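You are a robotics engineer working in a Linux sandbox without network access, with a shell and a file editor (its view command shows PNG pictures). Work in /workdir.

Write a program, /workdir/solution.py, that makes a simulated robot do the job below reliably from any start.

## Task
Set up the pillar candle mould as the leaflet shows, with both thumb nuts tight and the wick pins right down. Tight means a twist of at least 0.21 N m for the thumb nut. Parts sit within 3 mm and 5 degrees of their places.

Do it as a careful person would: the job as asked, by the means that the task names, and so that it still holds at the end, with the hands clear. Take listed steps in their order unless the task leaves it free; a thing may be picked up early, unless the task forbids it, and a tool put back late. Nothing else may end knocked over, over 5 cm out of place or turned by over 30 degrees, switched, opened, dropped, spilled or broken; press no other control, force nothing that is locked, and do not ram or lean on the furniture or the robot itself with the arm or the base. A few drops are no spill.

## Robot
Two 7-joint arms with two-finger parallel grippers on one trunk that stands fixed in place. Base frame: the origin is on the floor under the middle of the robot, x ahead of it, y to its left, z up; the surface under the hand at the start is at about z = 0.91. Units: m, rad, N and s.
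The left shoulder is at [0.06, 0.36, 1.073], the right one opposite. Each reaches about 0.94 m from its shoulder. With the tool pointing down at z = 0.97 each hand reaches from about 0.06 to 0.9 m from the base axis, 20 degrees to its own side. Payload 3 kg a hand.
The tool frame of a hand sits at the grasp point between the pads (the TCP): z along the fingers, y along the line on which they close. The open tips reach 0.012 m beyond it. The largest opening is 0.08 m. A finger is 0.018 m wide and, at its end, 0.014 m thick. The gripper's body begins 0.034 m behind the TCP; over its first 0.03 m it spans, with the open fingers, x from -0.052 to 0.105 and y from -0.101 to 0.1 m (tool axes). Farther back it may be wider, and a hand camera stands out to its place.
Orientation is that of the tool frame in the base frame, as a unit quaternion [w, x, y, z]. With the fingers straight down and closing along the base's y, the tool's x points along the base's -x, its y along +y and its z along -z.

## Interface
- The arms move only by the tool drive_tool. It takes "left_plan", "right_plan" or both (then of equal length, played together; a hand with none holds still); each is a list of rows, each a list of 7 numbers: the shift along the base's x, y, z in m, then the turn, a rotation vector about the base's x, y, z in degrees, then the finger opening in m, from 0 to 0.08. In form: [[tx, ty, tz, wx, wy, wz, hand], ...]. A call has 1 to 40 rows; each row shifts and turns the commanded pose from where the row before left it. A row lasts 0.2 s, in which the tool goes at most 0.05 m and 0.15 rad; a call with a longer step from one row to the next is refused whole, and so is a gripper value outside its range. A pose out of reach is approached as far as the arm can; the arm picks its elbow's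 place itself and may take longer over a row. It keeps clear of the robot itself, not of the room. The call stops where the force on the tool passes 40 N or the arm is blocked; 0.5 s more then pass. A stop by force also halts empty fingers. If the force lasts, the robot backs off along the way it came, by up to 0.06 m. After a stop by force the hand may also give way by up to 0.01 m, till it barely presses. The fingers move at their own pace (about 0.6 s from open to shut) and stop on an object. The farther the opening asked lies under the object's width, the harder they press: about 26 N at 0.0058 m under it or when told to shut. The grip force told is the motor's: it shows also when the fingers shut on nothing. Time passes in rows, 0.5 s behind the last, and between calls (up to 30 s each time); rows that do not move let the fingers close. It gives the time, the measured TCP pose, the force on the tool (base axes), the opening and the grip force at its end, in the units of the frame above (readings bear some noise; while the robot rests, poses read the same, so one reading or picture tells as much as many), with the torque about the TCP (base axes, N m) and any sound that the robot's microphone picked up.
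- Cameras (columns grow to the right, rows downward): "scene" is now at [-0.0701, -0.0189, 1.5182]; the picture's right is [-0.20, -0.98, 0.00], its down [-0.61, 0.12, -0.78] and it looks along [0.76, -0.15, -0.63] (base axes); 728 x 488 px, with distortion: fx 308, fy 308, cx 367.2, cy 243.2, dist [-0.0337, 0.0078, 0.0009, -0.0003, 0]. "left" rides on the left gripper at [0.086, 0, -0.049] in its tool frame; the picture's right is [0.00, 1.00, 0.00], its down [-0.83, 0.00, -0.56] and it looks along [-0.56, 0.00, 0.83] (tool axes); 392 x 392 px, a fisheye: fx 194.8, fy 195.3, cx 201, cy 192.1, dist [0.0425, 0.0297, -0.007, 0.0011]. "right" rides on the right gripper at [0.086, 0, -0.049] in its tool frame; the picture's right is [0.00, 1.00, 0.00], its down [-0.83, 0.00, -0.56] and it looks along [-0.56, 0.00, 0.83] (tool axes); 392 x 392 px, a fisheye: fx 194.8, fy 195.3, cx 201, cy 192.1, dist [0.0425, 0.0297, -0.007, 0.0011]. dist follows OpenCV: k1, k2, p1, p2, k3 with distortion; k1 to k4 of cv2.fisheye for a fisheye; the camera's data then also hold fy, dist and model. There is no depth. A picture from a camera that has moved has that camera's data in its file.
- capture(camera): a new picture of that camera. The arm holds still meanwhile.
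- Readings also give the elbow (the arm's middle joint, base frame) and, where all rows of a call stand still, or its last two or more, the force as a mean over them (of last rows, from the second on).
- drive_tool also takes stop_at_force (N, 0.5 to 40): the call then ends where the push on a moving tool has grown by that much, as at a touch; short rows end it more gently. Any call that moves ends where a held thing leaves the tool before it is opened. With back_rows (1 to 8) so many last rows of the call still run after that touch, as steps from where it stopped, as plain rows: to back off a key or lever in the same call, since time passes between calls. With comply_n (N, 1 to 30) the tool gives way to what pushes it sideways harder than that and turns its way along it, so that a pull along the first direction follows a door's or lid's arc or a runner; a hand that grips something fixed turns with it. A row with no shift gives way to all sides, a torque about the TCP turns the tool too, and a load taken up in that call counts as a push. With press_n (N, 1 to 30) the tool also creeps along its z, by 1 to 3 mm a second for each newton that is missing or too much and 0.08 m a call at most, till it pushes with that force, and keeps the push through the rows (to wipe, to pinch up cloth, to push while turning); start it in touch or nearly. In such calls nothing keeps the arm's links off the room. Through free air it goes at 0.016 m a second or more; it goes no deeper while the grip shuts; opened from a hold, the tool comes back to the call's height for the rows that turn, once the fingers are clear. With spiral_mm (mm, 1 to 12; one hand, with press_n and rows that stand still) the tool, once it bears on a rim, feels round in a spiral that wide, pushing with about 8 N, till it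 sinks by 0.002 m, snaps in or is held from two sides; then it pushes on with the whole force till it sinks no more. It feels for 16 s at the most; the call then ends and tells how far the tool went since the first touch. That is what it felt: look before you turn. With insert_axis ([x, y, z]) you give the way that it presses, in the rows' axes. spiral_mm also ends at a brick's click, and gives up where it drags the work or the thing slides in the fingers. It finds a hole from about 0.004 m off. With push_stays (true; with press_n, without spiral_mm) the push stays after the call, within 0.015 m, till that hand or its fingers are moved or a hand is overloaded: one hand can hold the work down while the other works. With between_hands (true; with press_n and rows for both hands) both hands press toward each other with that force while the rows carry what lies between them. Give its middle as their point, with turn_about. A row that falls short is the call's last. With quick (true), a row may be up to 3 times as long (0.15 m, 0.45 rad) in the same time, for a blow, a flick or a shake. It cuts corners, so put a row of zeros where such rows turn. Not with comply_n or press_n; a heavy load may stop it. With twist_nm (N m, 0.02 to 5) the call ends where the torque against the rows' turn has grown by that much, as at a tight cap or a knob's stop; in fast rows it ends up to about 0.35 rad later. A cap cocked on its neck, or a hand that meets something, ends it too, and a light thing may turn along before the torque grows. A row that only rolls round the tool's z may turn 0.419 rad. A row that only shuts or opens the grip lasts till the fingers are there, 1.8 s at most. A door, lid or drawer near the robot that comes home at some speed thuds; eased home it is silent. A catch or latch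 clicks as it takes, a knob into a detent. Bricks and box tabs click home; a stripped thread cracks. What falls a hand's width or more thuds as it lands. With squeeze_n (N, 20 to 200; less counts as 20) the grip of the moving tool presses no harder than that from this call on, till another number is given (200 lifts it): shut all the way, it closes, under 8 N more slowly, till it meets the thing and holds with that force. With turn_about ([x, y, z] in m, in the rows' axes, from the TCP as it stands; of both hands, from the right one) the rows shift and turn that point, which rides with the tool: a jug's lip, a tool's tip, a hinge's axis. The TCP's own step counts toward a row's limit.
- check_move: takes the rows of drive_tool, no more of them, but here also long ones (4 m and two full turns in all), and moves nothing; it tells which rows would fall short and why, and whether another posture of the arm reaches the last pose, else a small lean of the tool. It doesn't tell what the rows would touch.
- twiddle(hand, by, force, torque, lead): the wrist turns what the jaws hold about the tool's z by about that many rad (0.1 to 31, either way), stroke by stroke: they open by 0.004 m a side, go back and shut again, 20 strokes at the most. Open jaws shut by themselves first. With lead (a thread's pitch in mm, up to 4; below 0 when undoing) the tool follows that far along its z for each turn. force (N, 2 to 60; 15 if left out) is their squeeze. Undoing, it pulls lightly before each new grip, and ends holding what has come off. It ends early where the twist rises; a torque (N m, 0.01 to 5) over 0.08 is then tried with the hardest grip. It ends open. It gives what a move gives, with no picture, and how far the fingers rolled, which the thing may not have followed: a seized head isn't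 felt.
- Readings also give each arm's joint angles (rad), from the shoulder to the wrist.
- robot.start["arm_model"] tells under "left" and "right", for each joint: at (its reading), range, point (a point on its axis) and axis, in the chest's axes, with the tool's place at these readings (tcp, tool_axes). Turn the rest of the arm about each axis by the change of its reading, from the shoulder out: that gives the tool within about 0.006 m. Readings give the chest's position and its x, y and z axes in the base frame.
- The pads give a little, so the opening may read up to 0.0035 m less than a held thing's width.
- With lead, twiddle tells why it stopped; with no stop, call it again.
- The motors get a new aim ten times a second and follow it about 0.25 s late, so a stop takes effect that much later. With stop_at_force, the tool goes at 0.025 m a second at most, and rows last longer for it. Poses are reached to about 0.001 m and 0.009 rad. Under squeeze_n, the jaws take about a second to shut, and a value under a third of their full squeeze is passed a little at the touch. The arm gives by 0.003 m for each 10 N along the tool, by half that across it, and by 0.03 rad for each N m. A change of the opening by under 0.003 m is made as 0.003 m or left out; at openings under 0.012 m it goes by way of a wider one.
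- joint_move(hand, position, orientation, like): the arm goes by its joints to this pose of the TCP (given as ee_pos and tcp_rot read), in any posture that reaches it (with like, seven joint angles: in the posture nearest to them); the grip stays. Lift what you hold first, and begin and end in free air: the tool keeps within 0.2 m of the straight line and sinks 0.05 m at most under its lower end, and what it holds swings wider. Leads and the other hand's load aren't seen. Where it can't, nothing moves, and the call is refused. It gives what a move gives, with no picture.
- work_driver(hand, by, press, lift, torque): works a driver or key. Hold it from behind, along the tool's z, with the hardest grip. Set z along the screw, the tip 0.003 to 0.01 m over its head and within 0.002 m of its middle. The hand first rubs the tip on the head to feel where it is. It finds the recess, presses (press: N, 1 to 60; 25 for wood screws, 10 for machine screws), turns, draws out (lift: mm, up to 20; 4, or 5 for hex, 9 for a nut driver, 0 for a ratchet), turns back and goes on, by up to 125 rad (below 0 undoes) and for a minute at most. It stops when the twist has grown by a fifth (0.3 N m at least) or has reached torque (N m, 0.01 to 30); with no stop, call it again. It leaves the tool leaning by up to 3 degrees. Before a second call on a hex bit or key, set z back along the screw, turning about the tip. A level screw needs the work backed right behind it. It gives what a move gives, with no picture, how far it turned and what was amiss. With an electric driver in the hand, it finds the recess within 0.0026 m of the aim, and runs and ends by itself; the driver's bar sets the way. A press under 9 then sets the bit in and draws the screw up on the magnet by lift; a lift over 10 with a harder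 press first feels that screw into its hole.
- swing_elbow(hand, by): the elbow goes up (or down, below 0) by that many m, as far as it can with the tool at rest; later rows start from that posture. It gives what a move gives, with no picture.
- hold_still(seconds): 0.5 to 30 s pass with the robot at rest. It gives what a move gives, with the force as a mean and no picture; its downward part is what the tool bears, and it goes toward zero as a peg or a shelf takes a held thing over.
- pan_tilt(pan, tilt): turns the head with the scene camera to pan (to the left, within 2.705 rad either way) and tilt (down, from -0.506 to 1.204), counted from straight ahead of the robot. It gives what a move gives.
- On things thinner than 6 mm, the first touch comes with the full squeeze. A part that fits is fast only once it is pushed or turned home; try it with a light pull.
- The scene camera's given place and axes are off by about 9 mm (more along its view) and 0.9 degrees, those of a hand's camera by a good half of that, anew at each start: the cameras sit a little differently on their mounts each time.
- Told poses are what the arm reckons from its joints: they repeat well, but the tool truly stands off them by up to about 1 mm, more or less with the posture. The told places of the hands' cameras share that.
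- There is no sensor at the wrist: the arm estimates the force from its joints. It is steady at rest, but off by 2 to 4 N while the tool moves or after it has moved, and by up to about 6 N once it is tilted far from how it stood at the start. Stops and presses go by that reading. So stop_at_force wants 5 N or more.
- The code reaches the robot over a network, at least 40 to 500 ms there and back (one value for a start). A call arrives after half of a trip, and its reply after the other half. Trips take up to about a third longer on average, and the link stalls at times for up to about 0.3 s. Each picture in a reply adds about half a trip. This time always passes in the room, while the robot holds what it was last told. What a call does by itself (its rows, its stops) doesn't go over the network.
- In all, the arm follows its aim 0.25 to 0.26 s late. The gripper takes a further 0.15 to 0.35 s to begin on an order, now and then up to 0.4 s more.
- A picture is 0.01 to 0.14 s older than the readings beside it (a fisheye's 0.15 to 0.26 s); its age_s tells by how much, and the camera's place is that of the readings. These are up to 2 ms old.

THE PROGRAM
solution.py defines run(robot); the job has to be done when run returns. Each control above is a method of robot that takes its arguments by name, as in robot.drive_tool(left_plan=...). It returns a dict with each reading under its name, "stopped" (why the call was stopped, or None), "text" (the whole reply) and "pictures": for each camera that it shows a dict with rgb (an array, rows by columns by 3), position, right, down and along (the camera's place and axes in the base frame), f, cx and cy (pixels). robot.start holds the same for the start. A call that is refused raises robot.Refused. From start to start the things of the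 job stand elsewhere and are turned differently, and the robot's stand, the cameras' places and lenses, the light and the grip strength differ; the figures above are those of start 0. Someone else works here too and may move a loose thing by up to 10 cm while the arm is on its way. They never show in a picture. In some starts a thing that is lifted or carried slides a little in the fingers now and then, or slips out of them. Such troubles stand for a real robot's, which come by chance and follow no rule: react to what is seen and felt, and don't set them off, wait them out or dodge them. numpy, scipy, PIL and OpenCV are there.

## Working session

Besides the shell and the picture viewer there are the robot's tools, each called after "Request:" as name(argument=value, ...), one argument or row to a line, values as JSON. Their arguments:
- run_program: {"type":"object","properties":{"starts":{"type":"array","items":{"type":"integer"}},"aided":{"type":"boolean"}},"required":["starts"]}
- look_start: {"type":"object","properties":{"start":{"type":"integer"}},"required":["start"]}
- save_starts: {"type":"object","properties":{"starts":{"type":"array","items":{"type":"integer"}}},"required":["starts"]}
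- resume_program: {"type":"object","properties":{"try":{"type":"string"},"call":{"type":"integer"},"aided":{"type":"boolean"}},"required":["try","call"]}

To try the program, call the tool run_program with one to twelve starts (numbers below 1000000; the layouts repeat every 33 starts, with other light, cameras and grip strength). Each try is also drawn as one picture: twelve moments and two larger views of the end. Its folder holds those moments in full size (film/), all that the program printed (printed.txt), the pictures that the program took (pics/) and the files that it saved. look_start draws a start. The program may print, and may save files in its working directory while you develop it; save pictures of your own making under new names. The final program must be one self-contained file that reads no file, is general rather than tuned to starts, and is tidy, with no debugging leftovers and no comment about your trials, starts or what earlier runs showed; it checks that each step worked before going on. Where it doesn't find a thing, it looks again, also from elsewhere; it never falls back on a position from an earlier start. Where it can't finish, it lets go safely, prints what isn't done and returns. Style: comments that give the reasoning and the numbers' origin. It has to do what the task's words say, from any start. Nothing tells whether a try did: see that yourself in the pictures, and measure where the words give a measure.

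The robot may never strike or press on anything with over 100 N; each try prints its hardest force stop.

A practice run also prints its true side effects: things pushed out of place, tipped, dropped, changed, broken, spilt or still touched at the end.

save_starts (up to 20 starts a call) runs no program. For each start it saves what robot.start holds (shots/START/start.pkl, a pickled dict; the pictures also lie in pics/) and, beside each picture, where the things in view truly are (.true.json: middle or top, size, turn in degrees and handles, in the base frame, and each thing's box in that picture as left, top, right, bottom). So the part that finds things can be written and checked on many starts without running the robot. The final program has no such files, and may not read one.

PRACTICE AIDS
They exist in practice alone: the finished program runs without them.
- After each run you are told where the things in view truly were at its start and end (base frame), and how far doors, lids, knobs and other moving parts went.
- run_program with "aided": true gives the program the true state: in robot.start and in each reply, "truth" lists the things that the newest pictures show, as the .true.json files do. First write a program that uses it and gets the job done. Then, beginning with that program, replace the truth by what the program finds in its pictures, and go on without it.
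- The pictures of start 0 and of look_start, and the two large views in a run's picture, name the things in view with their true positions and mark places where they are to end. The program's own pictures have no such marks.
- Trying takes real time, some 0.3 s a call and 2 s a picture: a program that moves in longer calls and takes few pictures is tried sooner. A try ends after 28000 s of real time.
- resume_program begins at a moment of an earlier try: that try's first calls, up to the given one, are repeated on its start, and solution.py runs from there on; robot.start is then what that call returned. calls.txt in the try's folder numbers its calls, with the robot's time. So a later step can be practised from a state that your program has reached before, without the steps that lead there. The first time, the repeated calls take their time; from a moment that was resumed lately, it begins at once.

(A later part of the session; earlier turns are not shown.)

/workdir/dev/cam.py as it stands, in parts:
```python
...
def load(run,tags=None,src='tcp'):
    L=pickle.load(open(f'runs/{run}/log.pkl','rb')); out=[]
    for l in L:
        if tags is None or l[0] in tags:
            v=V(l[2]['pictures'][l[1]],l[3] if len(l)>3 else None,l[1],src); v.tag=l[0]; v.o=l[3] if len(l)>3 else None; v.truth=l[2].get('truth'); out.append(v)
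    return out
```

View /workdir/view/a.png

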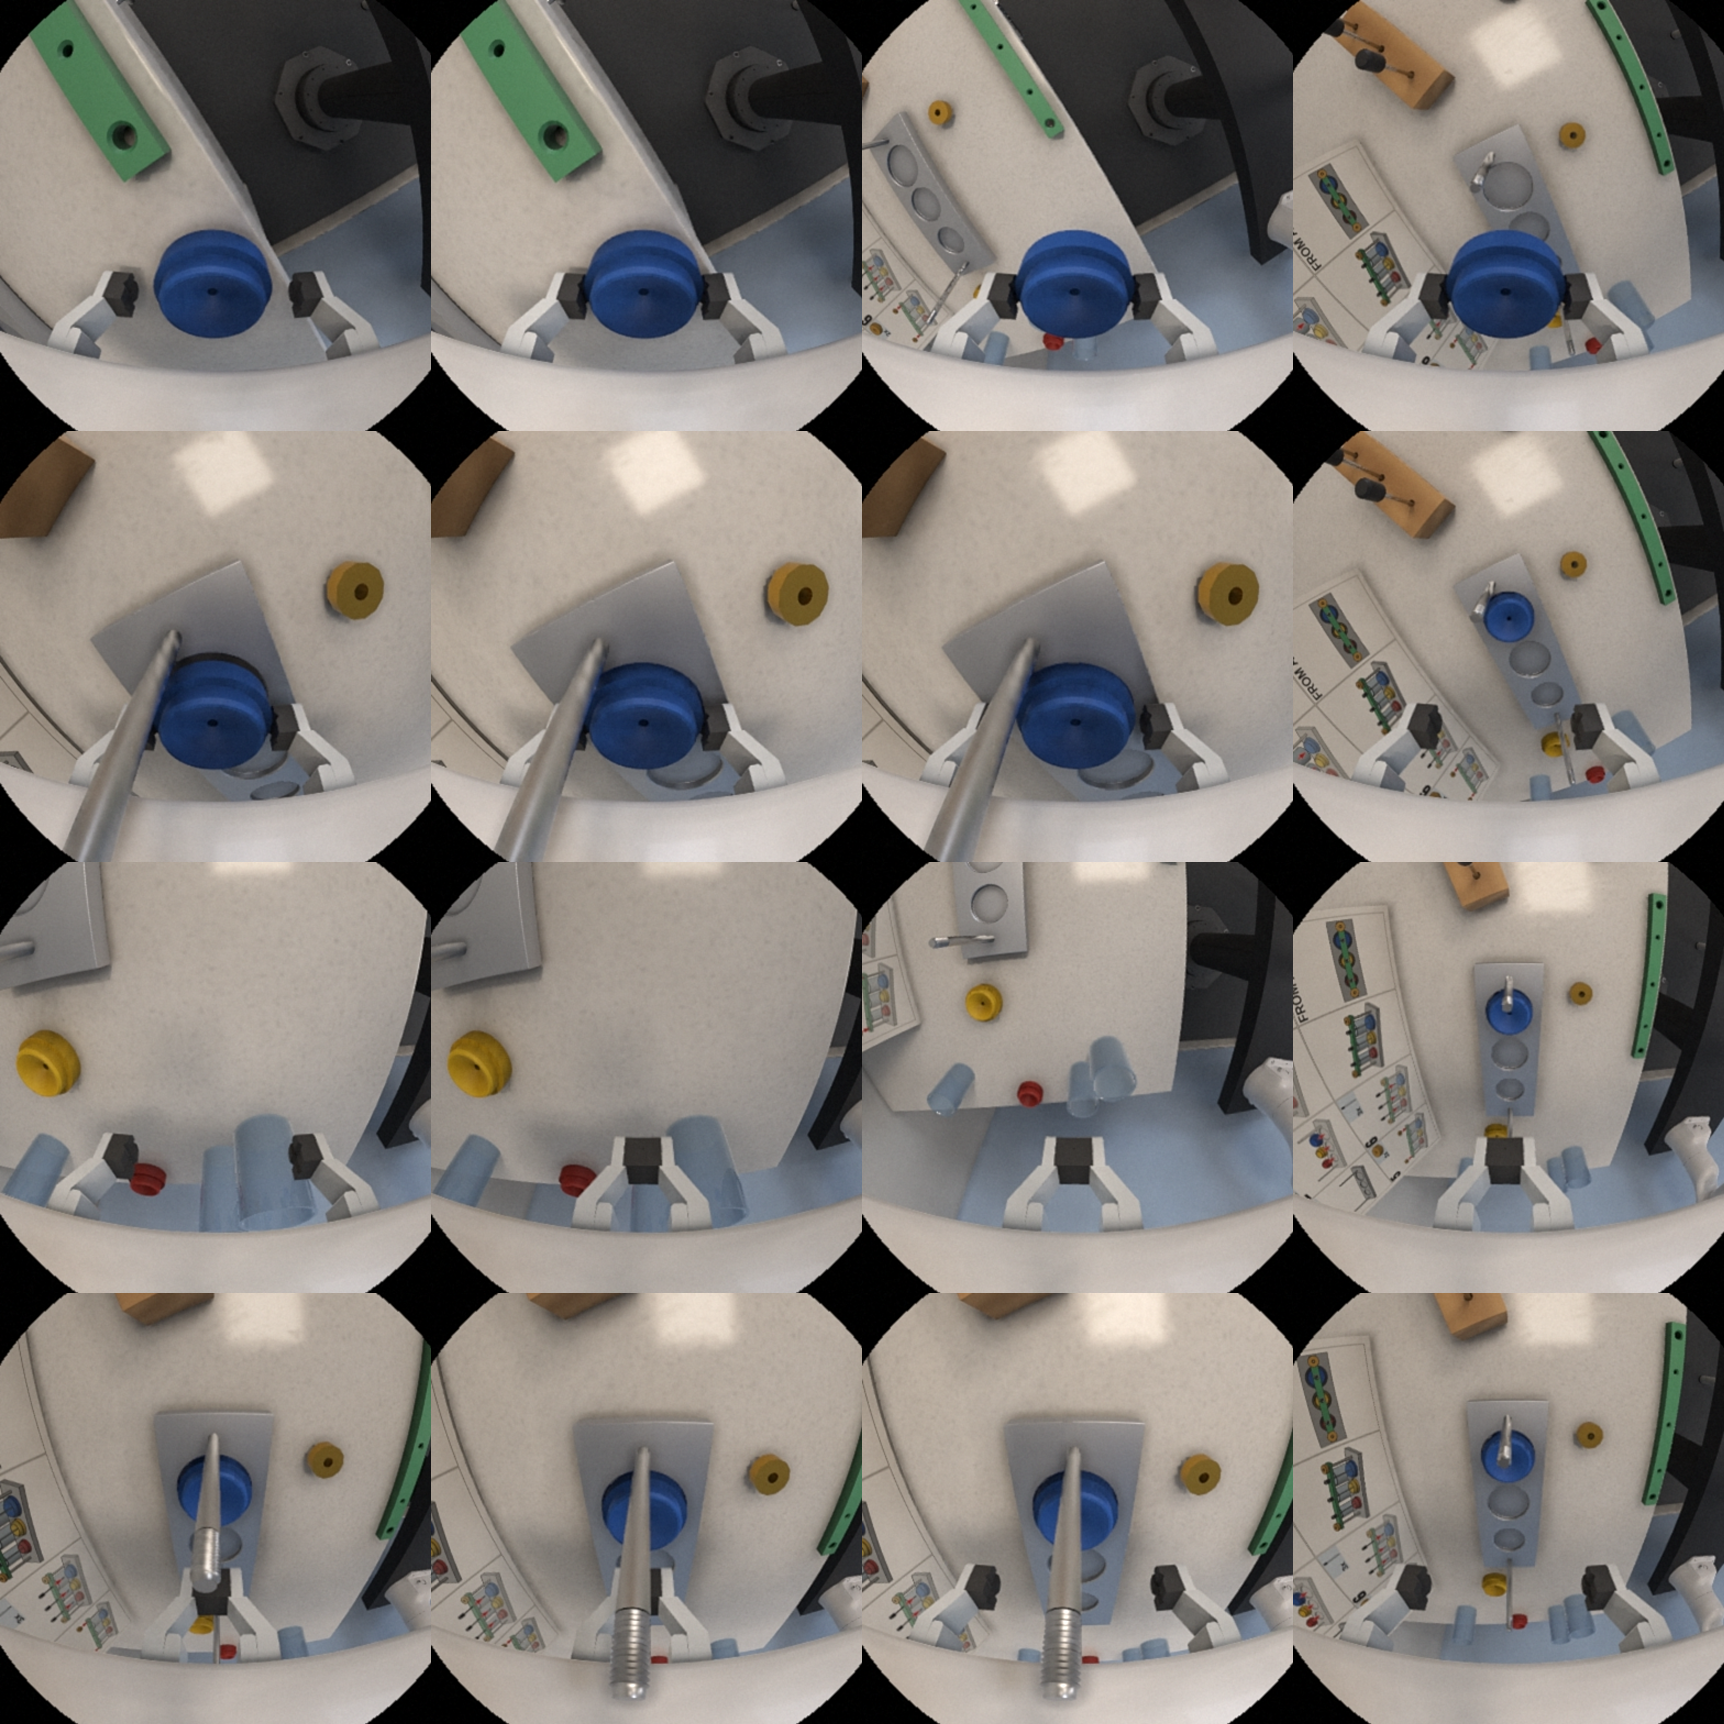

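```bash
cd /workdir && ls && ls dev runs && cat dev/base0.py dev/base1.py dev/ex4.py dev/cam.py
```

```text
dev
pics
runs
shots
solution.py
start0
view
dev:
P0.pkl
P0cam.pkl
P0tcp.pkl
ba1.py
ba2.py
base0.py
base1.py
cam.py
chk1.py
ex1.py
ex2.py
ex3.py
ex4.py
mont.py
rect.py
summ.py

runs:
003_start0
004_start0
005_start0
006_start0
import numpy as np, pickle, time, os
from scipy.spatial.transform import Rotation as Rot
DOWN=np.diag([-1.,1.,-1.])
def q2R(q): return Rot.from_quat([q[1],q[2],q[3],q[0]]).as_matrix()
def R2q(R):
    x,y,z,w=Rot.from_matrix(R).as_quat(); return [w,x,y,z]
def Rz(d): return Rot.from_euler('z',d,degrees=True).as_matrix()
def Ry(d): return Rot.from_euler('y',d,degrees=True).as_matrix()
def Rx(d): return Rot.from_euler('x',d,degrees=True).as_matrix()
class B:
    def __init__(s,robot):
        s.r=robot; s.last=robot.start; s.log=[]
        s.p={h:np.array(robot.start[h+'_ee_pos']) for h in('left','right')}
        s.R={h:q2R(robot.start[h+'_tcp_rot']) for h in('left','right')}
        s.w={h:robot.start[h+'_width'] for h in('left','right')}
    def go(s,h,p=None,R=None,w=None,step=0.04,rstep=0.14,hold=0,**kw):
        p=s.p[h] if p is None else np.array(p,float); R=s.R[h] if R is None else R; w=s.w[h] if w is None else w
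        d=p-s.p[h]; rv=Rot.from_matrix(R@s.R[h].T).as_rotvec()
        n=max(1,int(np.ceil(max(np.linalg.norm(d)/step,np.linalg.norm(rv)/rstep))))
        rows=[[*(d/n),*np.degrees(rv/n),w] for _ in range(n)]+[[0,0,0,0,0,0,w]]*hold
        rows=[[float(x) for x in r] for r in rows]
        for i in range(0,len(rows),40):
            o=s.r.drive_tool(**{h+'_plan':rows[i:i+40]},**kw)
        s.p[h]=p; s.R[h]=R; s.w[h]=w; s.last=o
        print(h,'go',np.round(p,4),'->',o[h+'_ee_pos'],o[h+'_tcp_rot'],'F',o[h+'_force'],'w',o[h+'_width'],o[h+'_grasp_force'],'stop',o['stopped'],'t',o['t'],list(o.get('pictures',{})))
        return o
    def cap(s,c,tag=''):
        o=s.r.capture(camera=c); s.log.append((tag,c,o)); s.last=o; return o
    def save(s):
        pickle.dump(s.log,open('log.pkl','wb'))
def fine(b,h,p,R=None,w=None,**kw):
    p=np.array(p,float); R=b.R[h] if R is None else R
    o=b.go(h,p,R,w,hold=2,**kw)
    for _ in range(2):
        e=p-np.array(o[h+'_ee_pos']); r=Rot.from_matrix(R@q2R(o[h+'_tcp_rot']).T).as_rotvec()
        if np.linalg.norm(e)<0.00035 and np.linalg.norm(r)<0.003: break
        b.p[h]=p-e; b.R[h]=Rot.from_rotvec(-r).as_matrix()@R
        o=b.go(h,p,R,hold=2)
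    return o
def sync(b,h,o):
    b.p[h]=np.array(o[h+'_ee_pos']); b.R[h]=q2R(o[h+'_tcp_rot'])
def snap(b,h,tag=''):
    o=b.go(h,hold=1); c=b.cap(h,tag); b.log[-1]+=(o,); b.save(); return c
def tr(c,name):
    for t in c.get('truth',[]):
        if name in t['name']: print('   TRUTH',t['name'],t['centre'],t['yaw'],t['tilt'],t['foot_top_z'])
def steps(b,h,dz,n,fmax):
    f0=None
    for i in range(n):
        o=b.go(h,b.p[h]+[0,0,dz],hold=2)
        f=np.array(o[h+'_force']); f0=f if f0 is None else f0
        extra=[l for l in o['text'].split('\n') if not l.startswith(('left_','right_','t:','chest','head','right joints','left joints'))]
        if extra: print(extra)
        if abs(f[2]-f0[2])>fmax: break
    return o
PC=np.array([0.7071,-0.1763,0]); AX=np.array([np.cos(np.radians(-96)),np.sin(np.radians(-96)),0])
def P(s,z): return PC+s*AX+[0,0,z]
def ori(yaw,lean=0): return Rz(yaw)@Ry(lean)@DOWN
def run(robot):
    b=B(robot); h='right'
    b.go('left',[0.5,0.4,1.25])
    b.go(h,[0.5092,-0.0823,1.05],ori(59,10))
    fine(b,h,[0.5092,-0.0823,0.93]); snap(b,h,'pre')
    b.go(h,w=0.0,hold=6,squeeze_n=20); snap(b,h,'held')
    b.go(h,[0.5092,-0.0823,1.1]); tr(snap(b,h,'held'),'blue')
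    fine(b,h,P(0.064,1.1)); tr(snap(b,h,'held'),'blue')
    fine(b,h,P(0.064,0.952),stop_at_force=8); tr(snap(b,h,'held'),'blue')
    steps(b,h,-0.001,16,15); tr(snap(b,h,'held'),'blue')
    b.go(h,w=0.068,hold=4); tr(snap(b,h,'held'),'blue')
    b.go(h,P(0.064,1.1)); tr(snap(b,h,'held'),'blue')
    b.go(h,[0.629,0.037,1.1],ori(84),w=0.08)
    fine(b,h,[0.629,0.037,0.982]); snap(b,h,'pre')
    b.go(h,w=0.0,hold=6,squeeze_n=20); snap(b,h,'held')
    b.go(h,[0.629,0.037,1.14]); tr(snap(b,h,'held'),'wide')
    fine(b,h,P(0.064,1.14)); tr(snap(b,h,'held'),'wide')
    fine(b,h,P(0.064,1.024),stop_at_force=8); tr(snap(b,h,'held'),'wide')
    steps(b,h,-0.001,26,20); tr(snap(b,h,'held'),'wide')
    b.go(h,w=0.08,hold=4); tr(snap(b,h,'held'),'wide')
    b.go(h,P(0.064,1.1)); tr(snap(b,h,'held'),'wide')
import numpy as np, cv2, pickle
from scipy.spatial.transform import Rotation as Rot
from scipy.optimize import least_squares
from base0 import q2R
np.set_printoptions(precision=4,suppress=True,linewidth=200)
NOM=np.array([0.086,0,-0.049])
RC=np.array([[0,1,0],[-0.8272,0,-0.5619],[-0.5619,0,0.8272]]).T
class V:
    def __init__(s,pic,o=None,h='right',src='tcp'):
        s.pic=pic; s.rgb=pic['rgb']; s.f=np.array([pic['f'],pic['fy']]); s.c=np.array([pic['cx'],pic['cy']]); s.k=np.array(pic['dist']); s.fish=pic['model']=='fisheye'
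        C=np.array([pic['right'],pic['down'],pic['along']]).T
        u,_,vt=np.linalg.svd(C); s.R0=u@vt; s.pc=np.array(pic['position'])
        if o is not None and s.fish:
            s.Rt=s.R0@RC.T; s.tt=np.array(o[h+'_ee_pos']); s.pt=s.tt+s.Rt@NOM
        s.p0=s.pt if (o is not None and src=='tcp' and s.fish) else s.pc
        s.set(np.zeros(6))
    def set(s,m):
        s.p=s.p0+s.R0@m[:3]; s.R=s.R0@Rot.from_rotvec(m[3:6]).as_matrix()
    def proj(s,P):
        Q=(np.asarray(P)-s.p)@s.R
        if s.fish:
            r=np.hypot(Q[...,0],Q[...,1])+1e-12; t=np.arctan2(r,Q[...,2]); t2=t*t; k=s.k
            d=t*(1+t2*(k[0]+t2*(k[1]+t2*(k[2]+t2*k[3]))))
            return Q[...,:2]*(d/r)[...,None]*s.f+s.c
        x=Q[...,0]/Q[...,2]; y=Q[...,1]/Q[...,2]; r2=x*x+y*y; k=s.k
        g=1+r2*(k[0]+r2*(k[1]+r2*k[4]))
        return np.stack([x*g+2*k[2]*x*y+k[3]*(r2+2*x*x),y*g+k[2]*(r2+2*y*y)+2*k[3]*x*y],-1)*s.f+s.c
    def ray(s,uv):
        q=(np.asarray(uv,float)-s.c)/s.f; d=np.hypot(q[...,0],q[...,1])+1e-12; k=s.k
        if s.fish:
            t=d.copy()
            for _ in range(15):
                t2=t*t; t=d/(1+t2*(k[0]+t2*(k[1]+t2*(k[2]+t2*k[3]))))
            r=np.concatenate([q*(np.sin(t)/d)[...,None],np.cos(t)[...,None]],-1)
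        else:
            t=d.copy()
            for _ in range(15):
                t2=t*t; t=d/(1+t2*(k[0]+t2*k[1]))
            r=np.concatenate([q*(t/d)[...,None],np.ones_like(t)[...,None]],-1); r/=np.linalg.norm(r,axis=-1,keepdims=True)
        return r@s.R.T
    def onz(s,uv,z):
        r=s.ray(uv); return s.p+r*((z-s.p[2])/r[...,2])[...,None]
    def warp(s,o,ex,ey,n,m,res):
        a,b=np.meshgrid((np.arange(n)-(n-1)/2)*res,(np.arange(m)-(m-1)/2)*res)
        uv=s.proj(np.array(o)+a[...,None]*np.array(ex)+b[...,None]*np.array(ey)).astype(np.float32)
        return cv2.remap(s.rgb,uv[...,0],uv[...,1],cv2.INTER_CUBIC)
def load(run,tags=None,src='tcp'):
    L=pickle.load(open(f'runs/{run}/log.pkl','rb')); out=[]
    for l in L:
        if tags is None or l[0] in tags:
            v=V(l[2]['pictures'][l[1]],l[3] if len(l)>3 else None,l[1],src); v.tag=l[0]; v.o=l[3] if len(l)>3 else None; v.truth=l[2].get('truth'); out.append(v)
    return out
```

View /workdir/start0/pics/000_scene.png

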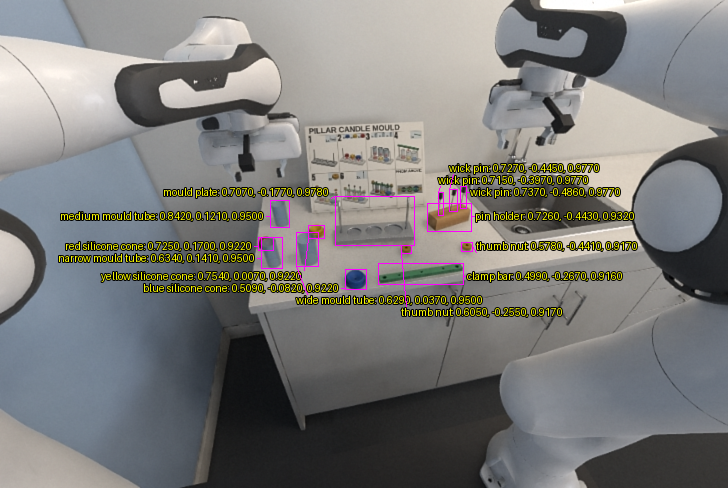

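```bash
cd /workdir && cat shots/0/pics/000_scene.true.json | head -80; ls shots/0/pics; cat runs/006_start0/calls.txt | sed -n 1,110p | cut -c1-150
```

```text
{"time_s": 0.0, "things": [{"name": "mould plate", "centre": [0.707, -0.177, 0.978], "size": [0.25, 0.084, 0.136], "yaw": -96.0, "tilt": 0, "foot_top_z": [0.91, 1.046], "box": [335, 196, 414, 245]}, {"name": "red silicone cone", "centre": [0.725, 0.17, 0.922], "size": [0.044, 0.044, 0.024], "yaw": 115.0, "tilt": 0, "foot_top_z": [0.91, 0.934], "box": [258, 237, 273, 250]}, {"name": "narrow mould tube", "centre": [0.634, 0.141, 0.95], "size": [0.042, 0.042, 0.08], "yaw": 48.0, "tilt": 0, "foot_top_z": [0.91, 0.99], "box": [261, 237, 282, 268]}, {"name": "yellow silicone cone", "centre": [0.754, 0.007, 0.922], "size": [0.051, 0.051, 0.024], "yaw": 139.0, "tilt": 0, "foot_top_z": [0.91, 0.934], "box": [308, 225, 324, 238]}, {"name": "medium mould tube", "centre": [0.842, 0.121, 0.95], "size": [0.049, 0.049, 0.08], "yaw": 163.0, "tilt": 0, "foot_top_z": [0.91, 0.99], "box": [270, 200, 289, 227]}, {"name": "blue silicone cone", "centre": [0.509, -0.082, 0.922], "size": [0.058, 0.058, 0.024], "yaw": -25.0, "tilt": 0, "foot_top_z": [0.91, 0.934], "box": [345, 269, 366, 289]}, {"name": "wide mould tube", "centre": [0.629, 0.037, 0.95], "size": [0.056, 0.056, 0.08], "yaw": 69.0, "tilt": 0, "foot_top_z": [0.91, 0.99], "box": [296, 232, 318, 266]}, {"name": "clamp bar", "centre": [0.499, -0.267, 0.916], "size": [0.24, 0.02, 0.012], "yaw": -90.0, "tilt": 0, "foot_top_z": [0.91, 0.922], "box": [378, 263, 463, 284]}, {"name": "wick pin", "centre": [0.715, -0.397, 0.977], "size": [0.014, 0.014, 0.121], "yaw": 14.0, "tilt": 2, "foot_top_z": [0.916, 1.037], "box": [438, 192, 443, 215]}, {"name": "wick pin", "centre": [0.727, -0.445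, 0.977], "size": [0.014, 0.014, 0.121], "yaw": 14.0, "tilt": 2, "foot_top_z": [0.916, 1.037], "box": [449, 189, 457, 211]}, {"name": "wick pin", "centre": [0.737, -0.486, 0.977], "size": [0.014, 0.014, 0.121], "yaw": 14.0, "tilt": 2, "foot_top_z": [0.916, 1.037], "box": [460, 186, 466, 208]}, {"name": "thumb nut", "centre": [0.605, -0.255, 0.917], "size": [0.03, 0.03, 0.015], "yaw": 113.0, "tilt": 0, "foot_top_z": [0.91, 0.925], "box": [401, 245, 411, 253]}, {"name": "thumb nut", "centre": [0.578, -0.441, 0.917], "size": [0.03, 0.03, 0.015], "yaw": 129.0, "tilt": 0, "foot_top_z": [0.91, 0.925], "box": [461, 242, 472, 251]}, {"name": "pin holder", "centre": [0.726, -0.443, 0.932], "size": [0.14, 0.05, 0.045], "yaw": -76.0, "tilt": 0, "foot_top_z": [0.91, 0.955], "box": [427, 203, 471, 231]}]}000_left.json
000_left.png
000_left.true.json
000_right.json
000_right.png
000_right.true.json
000_scene.json
000_scene.png
000_scene.true.json
1 2.2 s drive_tool
2 5.4 s drive_tool
3 7.1 s drive_tool
4 8.4 s drive_tool
5 9.4 s drive_tool
6 9.7 s capture
7 12.9 s drive_tool
8 14.0 s drive_tool
9 14.2 s capture
10 16.0 s drive_tool
11 17.1 s drive_tool
12 17.3 s capture
13 19.9 s drive_tool
14 21.1 s drive_tool
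15 22.4 s drive_tool
16 23.5 s drive_tool
17 23.7 s capture
18 30.9 s drive_tool
19 32.1 s drive_tool
20 33.4 s drive_tool
21 34.6 s drive_tool
22 34.8 s capture
23 36.2 s drive_tool
24 37.5 s drive_tool
25 38.7 s drive_tool
26 40.0 s drive_tool
27 41.3 s drive_tool
28 42.6 s drive_tool
29 43.9 s drive_tool
30 45.2 s drive_tool
31 46.6 s drive_tool
32 47.9 s drive_tool
33 49.1 s drive_tool
34 50.5 s drive_tool
35 51.8 s drive_tool
36 53.1 s drive_tool
37 54.4 s drive_tool
38 55.7 s drive_tool
39 56.8 s drive_tool
40 57.0 s capture
41 60.0 s drive_tool
42 61.1 s drive_tool
43 61.4 s capture
44 63.2 s drive_tool
45 64.3 s drive_tool
46 64.5 s capture
47 66.9 s drive_tool
48 68.6 s drive_tool
49 69.9 s drive_tool
50 71.2 s drive_tool
51 72.3 s drive_tool
52 72.5 s capture
53 77.0 s drive_tool
54 78.1 s drive_tool
55 78.3 s capture
56 79.9 s drive_tool
57 81.0 s drive_tool
58 81.2 s capture
59 84.0 s drive_tool
60 85.3 s drive_tool
61 86.6 s drive_tool
62 87.7 s drive_tool
63 87.9 s capture
64 93.8 s drive_tool
65 95.1 s drive_tool
66 96.4 s drive_tool
67 97.5 s drive_tool
68 97.7 s capture
69 99.1 s drive_tool
70 100.4 s drive_tool
71 101.7 s drive_tool
72 103.0 s drive_tool
73 104.3 s drive_tool
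74 105.6 s drive_tool
75 106.9 s drive_tool
76 108.2 s drive_tool
77 109.5 s drive_tool
78 110.8 s drive_tool
79 112.1 s drive_tool
80 113.4 s drive_tool
81 114.7 s drive_tool
82 116.0 s drive_tool
83 117.3 s drive_tool
84 118.6 s drive_tool
85 119.9 s drive_tool
86 121.2 s drive_tool
87 122.5 s drive_tool
88 123.8 s drive_tool
89 125.2 s drive_tool
90 126.5 s drive_tool
91 127.8 s drive_tool
92 129.1 s drive_tool
93 130.4 s drive_tool
94 131.7 s drive_tool
95 132.8 s drive_tool
96 133.0 s capture
97 135.4 s drive_tool
98 136.6 s drive_tool
99 136.8 s capture
100 138.2 s drive_tool
101 139.3 s drive_tool
102 139.6 s capture
```

```bash
cd /workdir && cat dev/ba2.py; cat dev/mont.py; cat dev/rect.py; python3 - <<'E'
import pickle
s=pickle.load(open('shots/0/start.pkl','rb'))
print(s.keys())
import pprint
pprint.pprint(s['arm_model'])
E
```

```text
import sys; sys.path.insert(0,'dev')
from cam import *
from mont import mont
src=sys.argv[1]
Vs=load('004_start0',['plate'],src)+load('005_start0',['side','stud','bar'],src)
P=dict(m0=0,m1=0,m2=0,m3=0,m4=0,m5=0,zt=0.91,px=0.707,py=-0.177,pa=np.radians(-96),ph=0.016,pl=0.25,pw=0.084,
 c0=-0.064,c1=0,c2=0.064,r0=0.023,r1=0.0265,r2=0.03,bx=0.499,by=-0.267,ba=np.radians(-90),bl=0.24,bw=0.02,bh=0.012,
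 n0x=0.605,n0y=-0.255,n1x=0.578,n1y=-0.441,nr=0.0148,nh=0.015,cx=0.509,cy=-0.082,cr=0.029,ch=0.012,sr=0.0225,sh=0.024,sr2=0.025,sh2=0.021,nb=0.004,cb=0.001)
def frame(x,y,z,a): return np.array([x,y,z]),np.array([[np.cos(a),-np.sin(a),0],[np.sin(a),np.cos(a),0],[0,0,1]])
def line(a,b,n):
    t=(np.arange(n)+.5)[:,None]/n; a=np.array(a,float);b=np.array(b,float); return a+(b-a)*t,np.tile((b-a)/np.linalg.norm(b-a),(n,1))
def circ(c,r,n):
    t=np.arange(n)*2*np.pi/n; return np.array(c)+r*np.stack([np.cos(t),np.sin(t),0*t],1),np.stack([-np.sin(t),np.cos(t),0*t],1)
def box(o,R,l,w,h,cam,kind,nl,nw):
    out=[]; c=R.T@(cam-o)
    cs=[(-l/2,-w/2),(l/2,-w/2),(l/2,w/2),(-l/2,w/2)]
    for i in range(4):
        a,b=cs[i],cs[(i+1)%4]; n=np.array([b[1]-a[1],a[0]-b[0]]); n/=np.linalg.norm(n)
        facing=(c[:2]-a)@n>0
        z=0 if facing else h
        p,t=line([*a,z],[*b,z],nl if i%2==0 else nw)
        out.append((o+p@R.T,t@R.T,kind if not(facing and kind=='plate') else 'skip'))
    return out
def curves(P,cam):
    out=[]
    o,R=frame(P['px'],P['py'],P['zt'],P['pa'])
    out+=box(o,R,P['pl'],P['pw'],P['ph'],cam,'plate',30,10)
    for i in range(3):
        p,t=circ(o+R@[P[f'c{i}'],0,P['ph']],P[f'r{i}'],36); out.append((p,t,'pocket'))
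    o,R=frame(P['bx'],P['by'],P['zt'],P['ba'])
    out+=box(o,R,P['bl'],P['bw'],P['bh'],cam,'bar',30,6)
    for i in range(2):
        for z in(0,1):
            p,t=circ([P[f'n{i}x'],P[f'n{i}y'],P['zt']+(P['nh'] if z else P['nb'])],P['nr'],24); out.append((p,t,'nut%d'%z))
    for k,(r,z) in enumerate([(P['cr'],P['cb']),(P['cr'],P['ch']),(P['sr'],P['sh']),(P['sr2'],P['sh2'])]):
        p,t=circ([P['cx'],P['cy'],P['zt']+z],r,48); out.append((p,t,'cone%d'%k))
    return out
def inside_cone(P,cam,pts):
    d=pts-cam; hit=np.zeros(len(pts),bool)
    for z in np.linspace(P['cb'],P['sh'],49):
        r=np.interp(z,[0,P['ch'],P['ch']+1e-6,P['sh2'],P['sh']],[P['cr'],P['cr'],P['sr2'],P['sr2'],P['sr']])
        q=cam+d*((P['zt']+z-cam[2])/d[:,2])[:,None]
        hit|=np.hypot(q[:,0]-P['cx'],q[:,1]-P['cy'])<r-0.0001
    return hit
def valid(uv):
    u,v=uv[:,0],uv[:,1]
    return (np.hypot(u-201,v-192)<203)&(u>5)&(u<386)&(v>5)&((v<240)|((v<325)&(u>135)&(u<255)))
def match(P,rng):
    M=[]
    m=np.array([P[f'm{i}'] for i in range(6)])
    for v in Vs:
        v.set(m); cam=v.p.copy(); cs=curves(P,cam)
        if not hasattr(v,'f32'): v.f32=cv2.GaussianBlur(v.rgb.astype(np.float32),(0,0),0.5)
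        pts=np.vstack([c[0] for c in cs]); tan=np.vstack([c[1] for c in cs]); kind=np.concatenate([[c[2]]*len(c[0]) for c in cs])
        out3=np.cross(tan,[0,0,1]); facing=((cam-pts)*out3).sum(1)>0
        uv=v.proj(pts); t2=v.proj(pts+tan*1e-4)-uv; n=np.stack([t2[:,1],-t2[:,0]],1); n/=np.linalg.norm(n,axis=1)[:,None]
        n*=np.sign(((v.proj(pts+out3*1e-4)-uv)*n).sum(1))[:,None]
        ok=valid(uv)&(kind!='skip')&(np.linalg.norm(pts-cam,axis=1)<0.3)
        ok&=~((kind=='nut0')&~facing)&~((kind=='nut1')&facing)
        isc=np.char.startswith(kind,'cone'); ok&=~(isc&inside_cone(P,cam,pts))
        s=np.arange(-rng-1,rng+1.01,0.25)
        q=(uv[:,None]+s[None,:,None]*n[:,None]).astype(np.float32)
        pr=cv2.remap(v.f32,q[...,0],q[...,1],cv2.INTER_CUBIC)
        d=pr[:,4:]-pr[:,:-4]; s2=s[2:-2]
        sc=np.linalg.norm(d,axis=2)
        for k,w in(('bar',[-.5,1,-.5]),('nut',[.6,.4,-1]),('cone',[-.6,-.4,1])):
            sel=np.char.startswith(kind,k); sc[sel]=-(d[sel]@w)
        pk=kind=='pocket'
        # outermost strong edge of the rim
        j=sc.argmax(1)
        if rng<3:
            for i in np.where(pk)[0]:
                a=sc[i]; c=np.where((a[1:-1]>=a[:-2])&(a[1:-1]>=a[2:])&(a[1:-1]>0.45*a.max()))[0]+1
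                if len(c): j[i]=c[-1]
        ok&=(j>0)&(j<len(s2)-1); j=np.clip(j,1,len(s2)-2); ii=np.arange(len(j))
        a,b,c=sc[ii,j-1],sc[ii,j],sc[ii,j+1]; off=s2[j]+0.25*0.5*(a-c)/(a-2*b+c-1e-9); ok&=b>8
        M.append((cam,ok,(uv+off[:,None]*n)[ok],n[ok],kind[ok]))
    return M
def resid(P,M):
    m=np.array([P[f'm{i}'] for i in range(6)]); R=[]
    for v,(cam,ok,uv,n,kind) in zip(Vs,M):
        v.set(m); pts=np.vstack([c[0] for c in curves(P,cam)])[ok]
        R.append(((v.proj(pts)-uv)*n).sum(1))
    return R
def solve(P,free,rng):
    M=match(P,rng); x0=np.array([P[k] for k in free])
    def f(x): return np.concatenate(resid({**P,**dict(zip(free,x))},M))
    r=least_squares(f,x0,loss='cauchy',f_scale=max(0.3,rng/5),x_scale=1e-3,max_nfev=25)
    P.update(zip(free,r.x)); print(rng,len(r.fun),np.median(abs(r.fun)),np.array([P[f'm{i}'] for i in range(6)])*1000,flush=True); return M
import os
ms=[f'm{i}' for i in range(6)]; pose=['zt','px','py','pa','bx','by','ba','n0x','n0y','n1x','n1y','cx','cy']
if os.path.exists('dev/P0.pkl'): P.update(pickle.load(open('dev/P0.pkl','rb')))
else:
    for rng in (12,8,6,4,3): solve(P,ms+pose,rng)
P.update(zt=0.91,ph=0.018,bh=0.012,nh=0.015,nr=0.0147,ch=0.012,sr=0.023,sh=0.024,sr2=0.0248,sh2=0.021,nb=0.004,cb=0.001)
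for rng in (3,2.5,2,2,2): M=solve(P,[k for k in P if k not in('sr2','sh2','sh')],rng)
pickle.dump(P,open(f'dev/P0{src}.pkl','wb'))
print({k:round(float(v)*1000,2) for k,v in P.items()},np.degrees([P['pa'],P['ba']]))
R=resid(P,M)
for k in np.unique(np.concatenate([m[4] for m in M])):
    r=np.concatenate([x[m[4]==k] for x,m in zip(R,M)]); print(k,len(r),np.median(r).round(3),np.median(abs(r)).round(3))
SH=[]
m=np.array([P[f'm{i}'] for i in range(6)])
for v,(cam,ok,uv,n,kind) in zip(Vs,M):
    v.set(m); pts=np.vstack([c[0] for c in curves(P,cam)])[ok]
    if len(pts)<30: continue
    r=least_squares(lambda d:((v.proj(pts+d)-uv)*n).sum(1),np.zeros(3),loss='cauchy',f_scale=0.3,x_scale=1e-3)
    SH.append(r.x*1000)
print('rms shift',np.sqrt((np.array(SH)**2).mean(0)),np.median(abs(np.array(SH)),0))
import sys,pickle,numpy as np,cv2
def mont(ims,cols=3,scale=1.0,out='view/m.png',labels=None):
    ims=[cv2.resize(np.ascontiguousarray(i),None,fx=scale,fy=scale,interpolation=cv2.INTER_CUBIC) for i in ims]
    h=max(i.shape[0] for i in ims); w=max(i.shape[1] for i in ims)
    rows=(len(ims)+cols-1)//cols
    W=np.zeros((rows*h,cols*w,3),np.uint8)
    for k,i in enumerate(ims):
        if i.ndim==2: i=np.dstack([i]*3)
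        i=i.copy()
        if labels: cv2.putText(i,str(labels[k]),(4,14),cv2.FONT_HERSHEY_SIMPLEX,0.5,(255,0,255),1)
        W[(k//cols)*h:(k//cols)*h+i.shape[0],(k%cols)*w:(k%cols)*w+i.shape[1]]=i
    cv2.imwrite(out,W[...,::-1])
import sys; sys.path.insert(0,'dev')
from cam import *
from mont import mont
P=pickle.load(open('dev/P0.pkl','rb')); m=np.array([P[f'm{i}'] for i in range(6)])
A=load('004_start0',['side','plate']); B=load('005_start0',['side','stud','bar'])
for v in A+B: v.set(m)
def side(v,c,w,h,res,ex=None):
    c=np.array(c); d=c-v.p; d[2]=0; d/=np.linalg.norm(d)
    if ex is None: ex=np.array([d[1],-d[0],0])
    n,k=int(w/res),int(h/res)
    im=v.warp(c,ex,[0,0,-1],n,k,res)
    im=np.clip(255*(im/255.)**0.7,0,255).astype(np.uint8)
    for z in np.arange(np.ceil((c[2]-h/2)/0.005)*0.005,c[2]+h/2,0.005):
        y=int(round((k-1)/2-(z-c[2])/res)); cv2.line(im,(0,y),(n,y),(255,0,255),1) if round(z*1000)%10==0 else cv2.line(im,(0,y),(20,y),(255,0,255),1); cv2.putText(im,f'{z*1000:.0f}',(0,y-2),0,0.4,(255,0,0))
    for x in np.arange(-0.05,0.051,0.005):
        u=int(round((n-1)/2+x/res)); cv2.line(im,(u,0),(u,14 if round(x*1000)%10==0 else 7),(255,0,0),1)
    return im
S=[v for v in A if v.tag=='side']; T=[v for v in B if v.tag=='side']; U=[v for v in B if v.tag=='stud']; PL=[v for v in A if v.tag=='plate']
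c=[P['cx'],P['cy'],0.922]; r=0.00012
pc=np.array([P['px'],P['py'],0]); ax=np.array([np.cos(P['pa']),np.sin(P['pa']),0])
ims=[side(T[2],c,0.07,0.06,r),side(T[1],c,0.07,0.06,r),side(S[3],[P['n1x'],P['n1y'],0.92],0.07,0.06,r),
 side(U[0],pc+0.106*ax+[0,0,1.03],0.07,0.06,r),side(U[5],pc-0.106*ax+[0,0,1.03],0.07,0.06,r),side(S[2],pc+0.106*ax+[0,0,1.03],0.07,0.06,r),
 side(S[0],[0.729,-0.445,1.02],0.07,0.06,r),side(PL[13],pc+[-0.042,0,0.92],0.07,0.06,r,ax),side(PL[13],pc+0.106*ax+[0,0,0.93],0.07,0.06,r)]
mont(ims,3,1,'view/a.png')
def top(v,c,w,h,res,a):
    n,k=int(w/res),int(h/res); ex=np.array([np.cos(a),np.sin(a),0]); ey=np.array([np.sin(a),-np.cos(a),0])
    im=v.warp(c,ex,ey,n,k,res)
    for x in np.arange(-0.2,0.201,0.005):
        u=int(round((n-1)/2+x/res)); cv2.line(im,(u,0),(u,k if round(x*1000)%20==0 else 7),(255,0,0),1)
    return im
BB=[v for v in B if v.tag=='bar']
ims=[top(v,[P['bx'],P['by'],0.922],0.25,0.03,0.00014,P['ba']) for v in BB+[T[1],T[2]]]
mont(ims,1,1,'view/b.png')
dict_keys(['stopped', 'text', 't', 'left_ee_pos', 'left_tcp_rot', 'left_force', 'left_wrist_torque', 'left_width', 'left_grasp_force', 'left_joint angles', 'left_elbow', 'right_ee_pos', 'right_tcp_rot', 'right_force', 'right_wrist_torque', 'right_width', 'right_grasp_force', 'right_joint angles', 'right_elbow', 'chest position', 'chest axes', 'head pan, tilt', 'pictures', 'arm_model'])
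{'left': {'at': [0.36198,
                 0.06004,
                 0.08133,
                 1.61495,
                 -0.00489,
                 1.46695,
                 0.44366],
          'axis': [[0.0, 0.0, -1.0],
                   [0.3542, 0.9352, 0.0],
                   [-0.0561, 0.0212, -0.9982],
                   [0.4289, 0.9034, -0.0049],
                   [-0.8983, 0.427, 0.1038],
                   [0.4293, 0.9031, 0.0],
                   [0.0002, -0.0001, 1.0]],
          'point': [[0.06, 0.36, 0.0],
                    [0.06, 0.36, 0.0],
                    [0.0777, 0.3533, 0.3154],
                    [0.1521, 0.3179, 0.3105],
                    [0.5049, 0.1507, 0.3527],
                    [0.5049, 0.1507, 0.3527],
                    [0.5844, 0.1129, 0.2457]],
          'range': [[-2.86234, 2.86234],
                    [-1.72788, 1.72788],
                    [-2.86234, 2.86234],
                    [0.10472, 3.03687],
                    [-2.86234, 2.86234],
                    [-0.57596, 3.12414],
                    [-3.64774, 2.07694]],
          'slides': [False, False, False, False, False, False, False],
          'tcp': [0.5844, 0.1129, 0.1457],
          'tool_axes': [[-1.0, 0.0001, 0.0002],
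                        [0.0001, 1.0, 0.0001],
                        [-0.0002, 0.0001, -1.0]]},
 'right': {'at': [-0.17069,
                  -0.31503,
                  -0.05149,
                  1.88321,
                  -0.01571,
                  1.57289,
                  -0.21974],
           'axis': [[0.0, 0.0, 1.0],
                    [0.1698, 0.9855, 0.0],
                    [-0.3054, 0.0526, 0.9508],
                    [0.2179, 0.9759, 0.016],
                    [0.976, -0.2179, 0.0022],
                    [0.2179, 0.976, 0.0003],
                    [0.0002, 0.0002, -1.0]],
           'point': [[0.06, -0.36, 0.0],
                     [0.06, -0.36, 0.0],
                     [-0.0365, -0.3434, 0.3004],
                     [0.04, -0.3609, 0.326],
                     [0.4143, -0.4458, 0.4093],
                     [0.4143, -0.4458, 0.4093],
                     [0.5002, -0.4649, 0.3023]],
           'range': [[-2.86234, 2.86234],
                     [-1.72788, 1.72788],
                     [-2.86234, 2.86234],
                     [0.10472, 3.03687],
                     [-2.86234, 2.86234],
                     [-0.57596, 3.12414],
                     [-3.64774, 2.07694]],
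           'slides': [False, False, False, False, False, False, False],
           'tcp': [0.5002, -0.4649, 0.2023],
           'tool_axes': [[-1.0, -0.0001, -0.0002],
                         [-0.0001, 1.0, 0.0002],
                         [0.0002, 0.0002, -1.0]]}}
```

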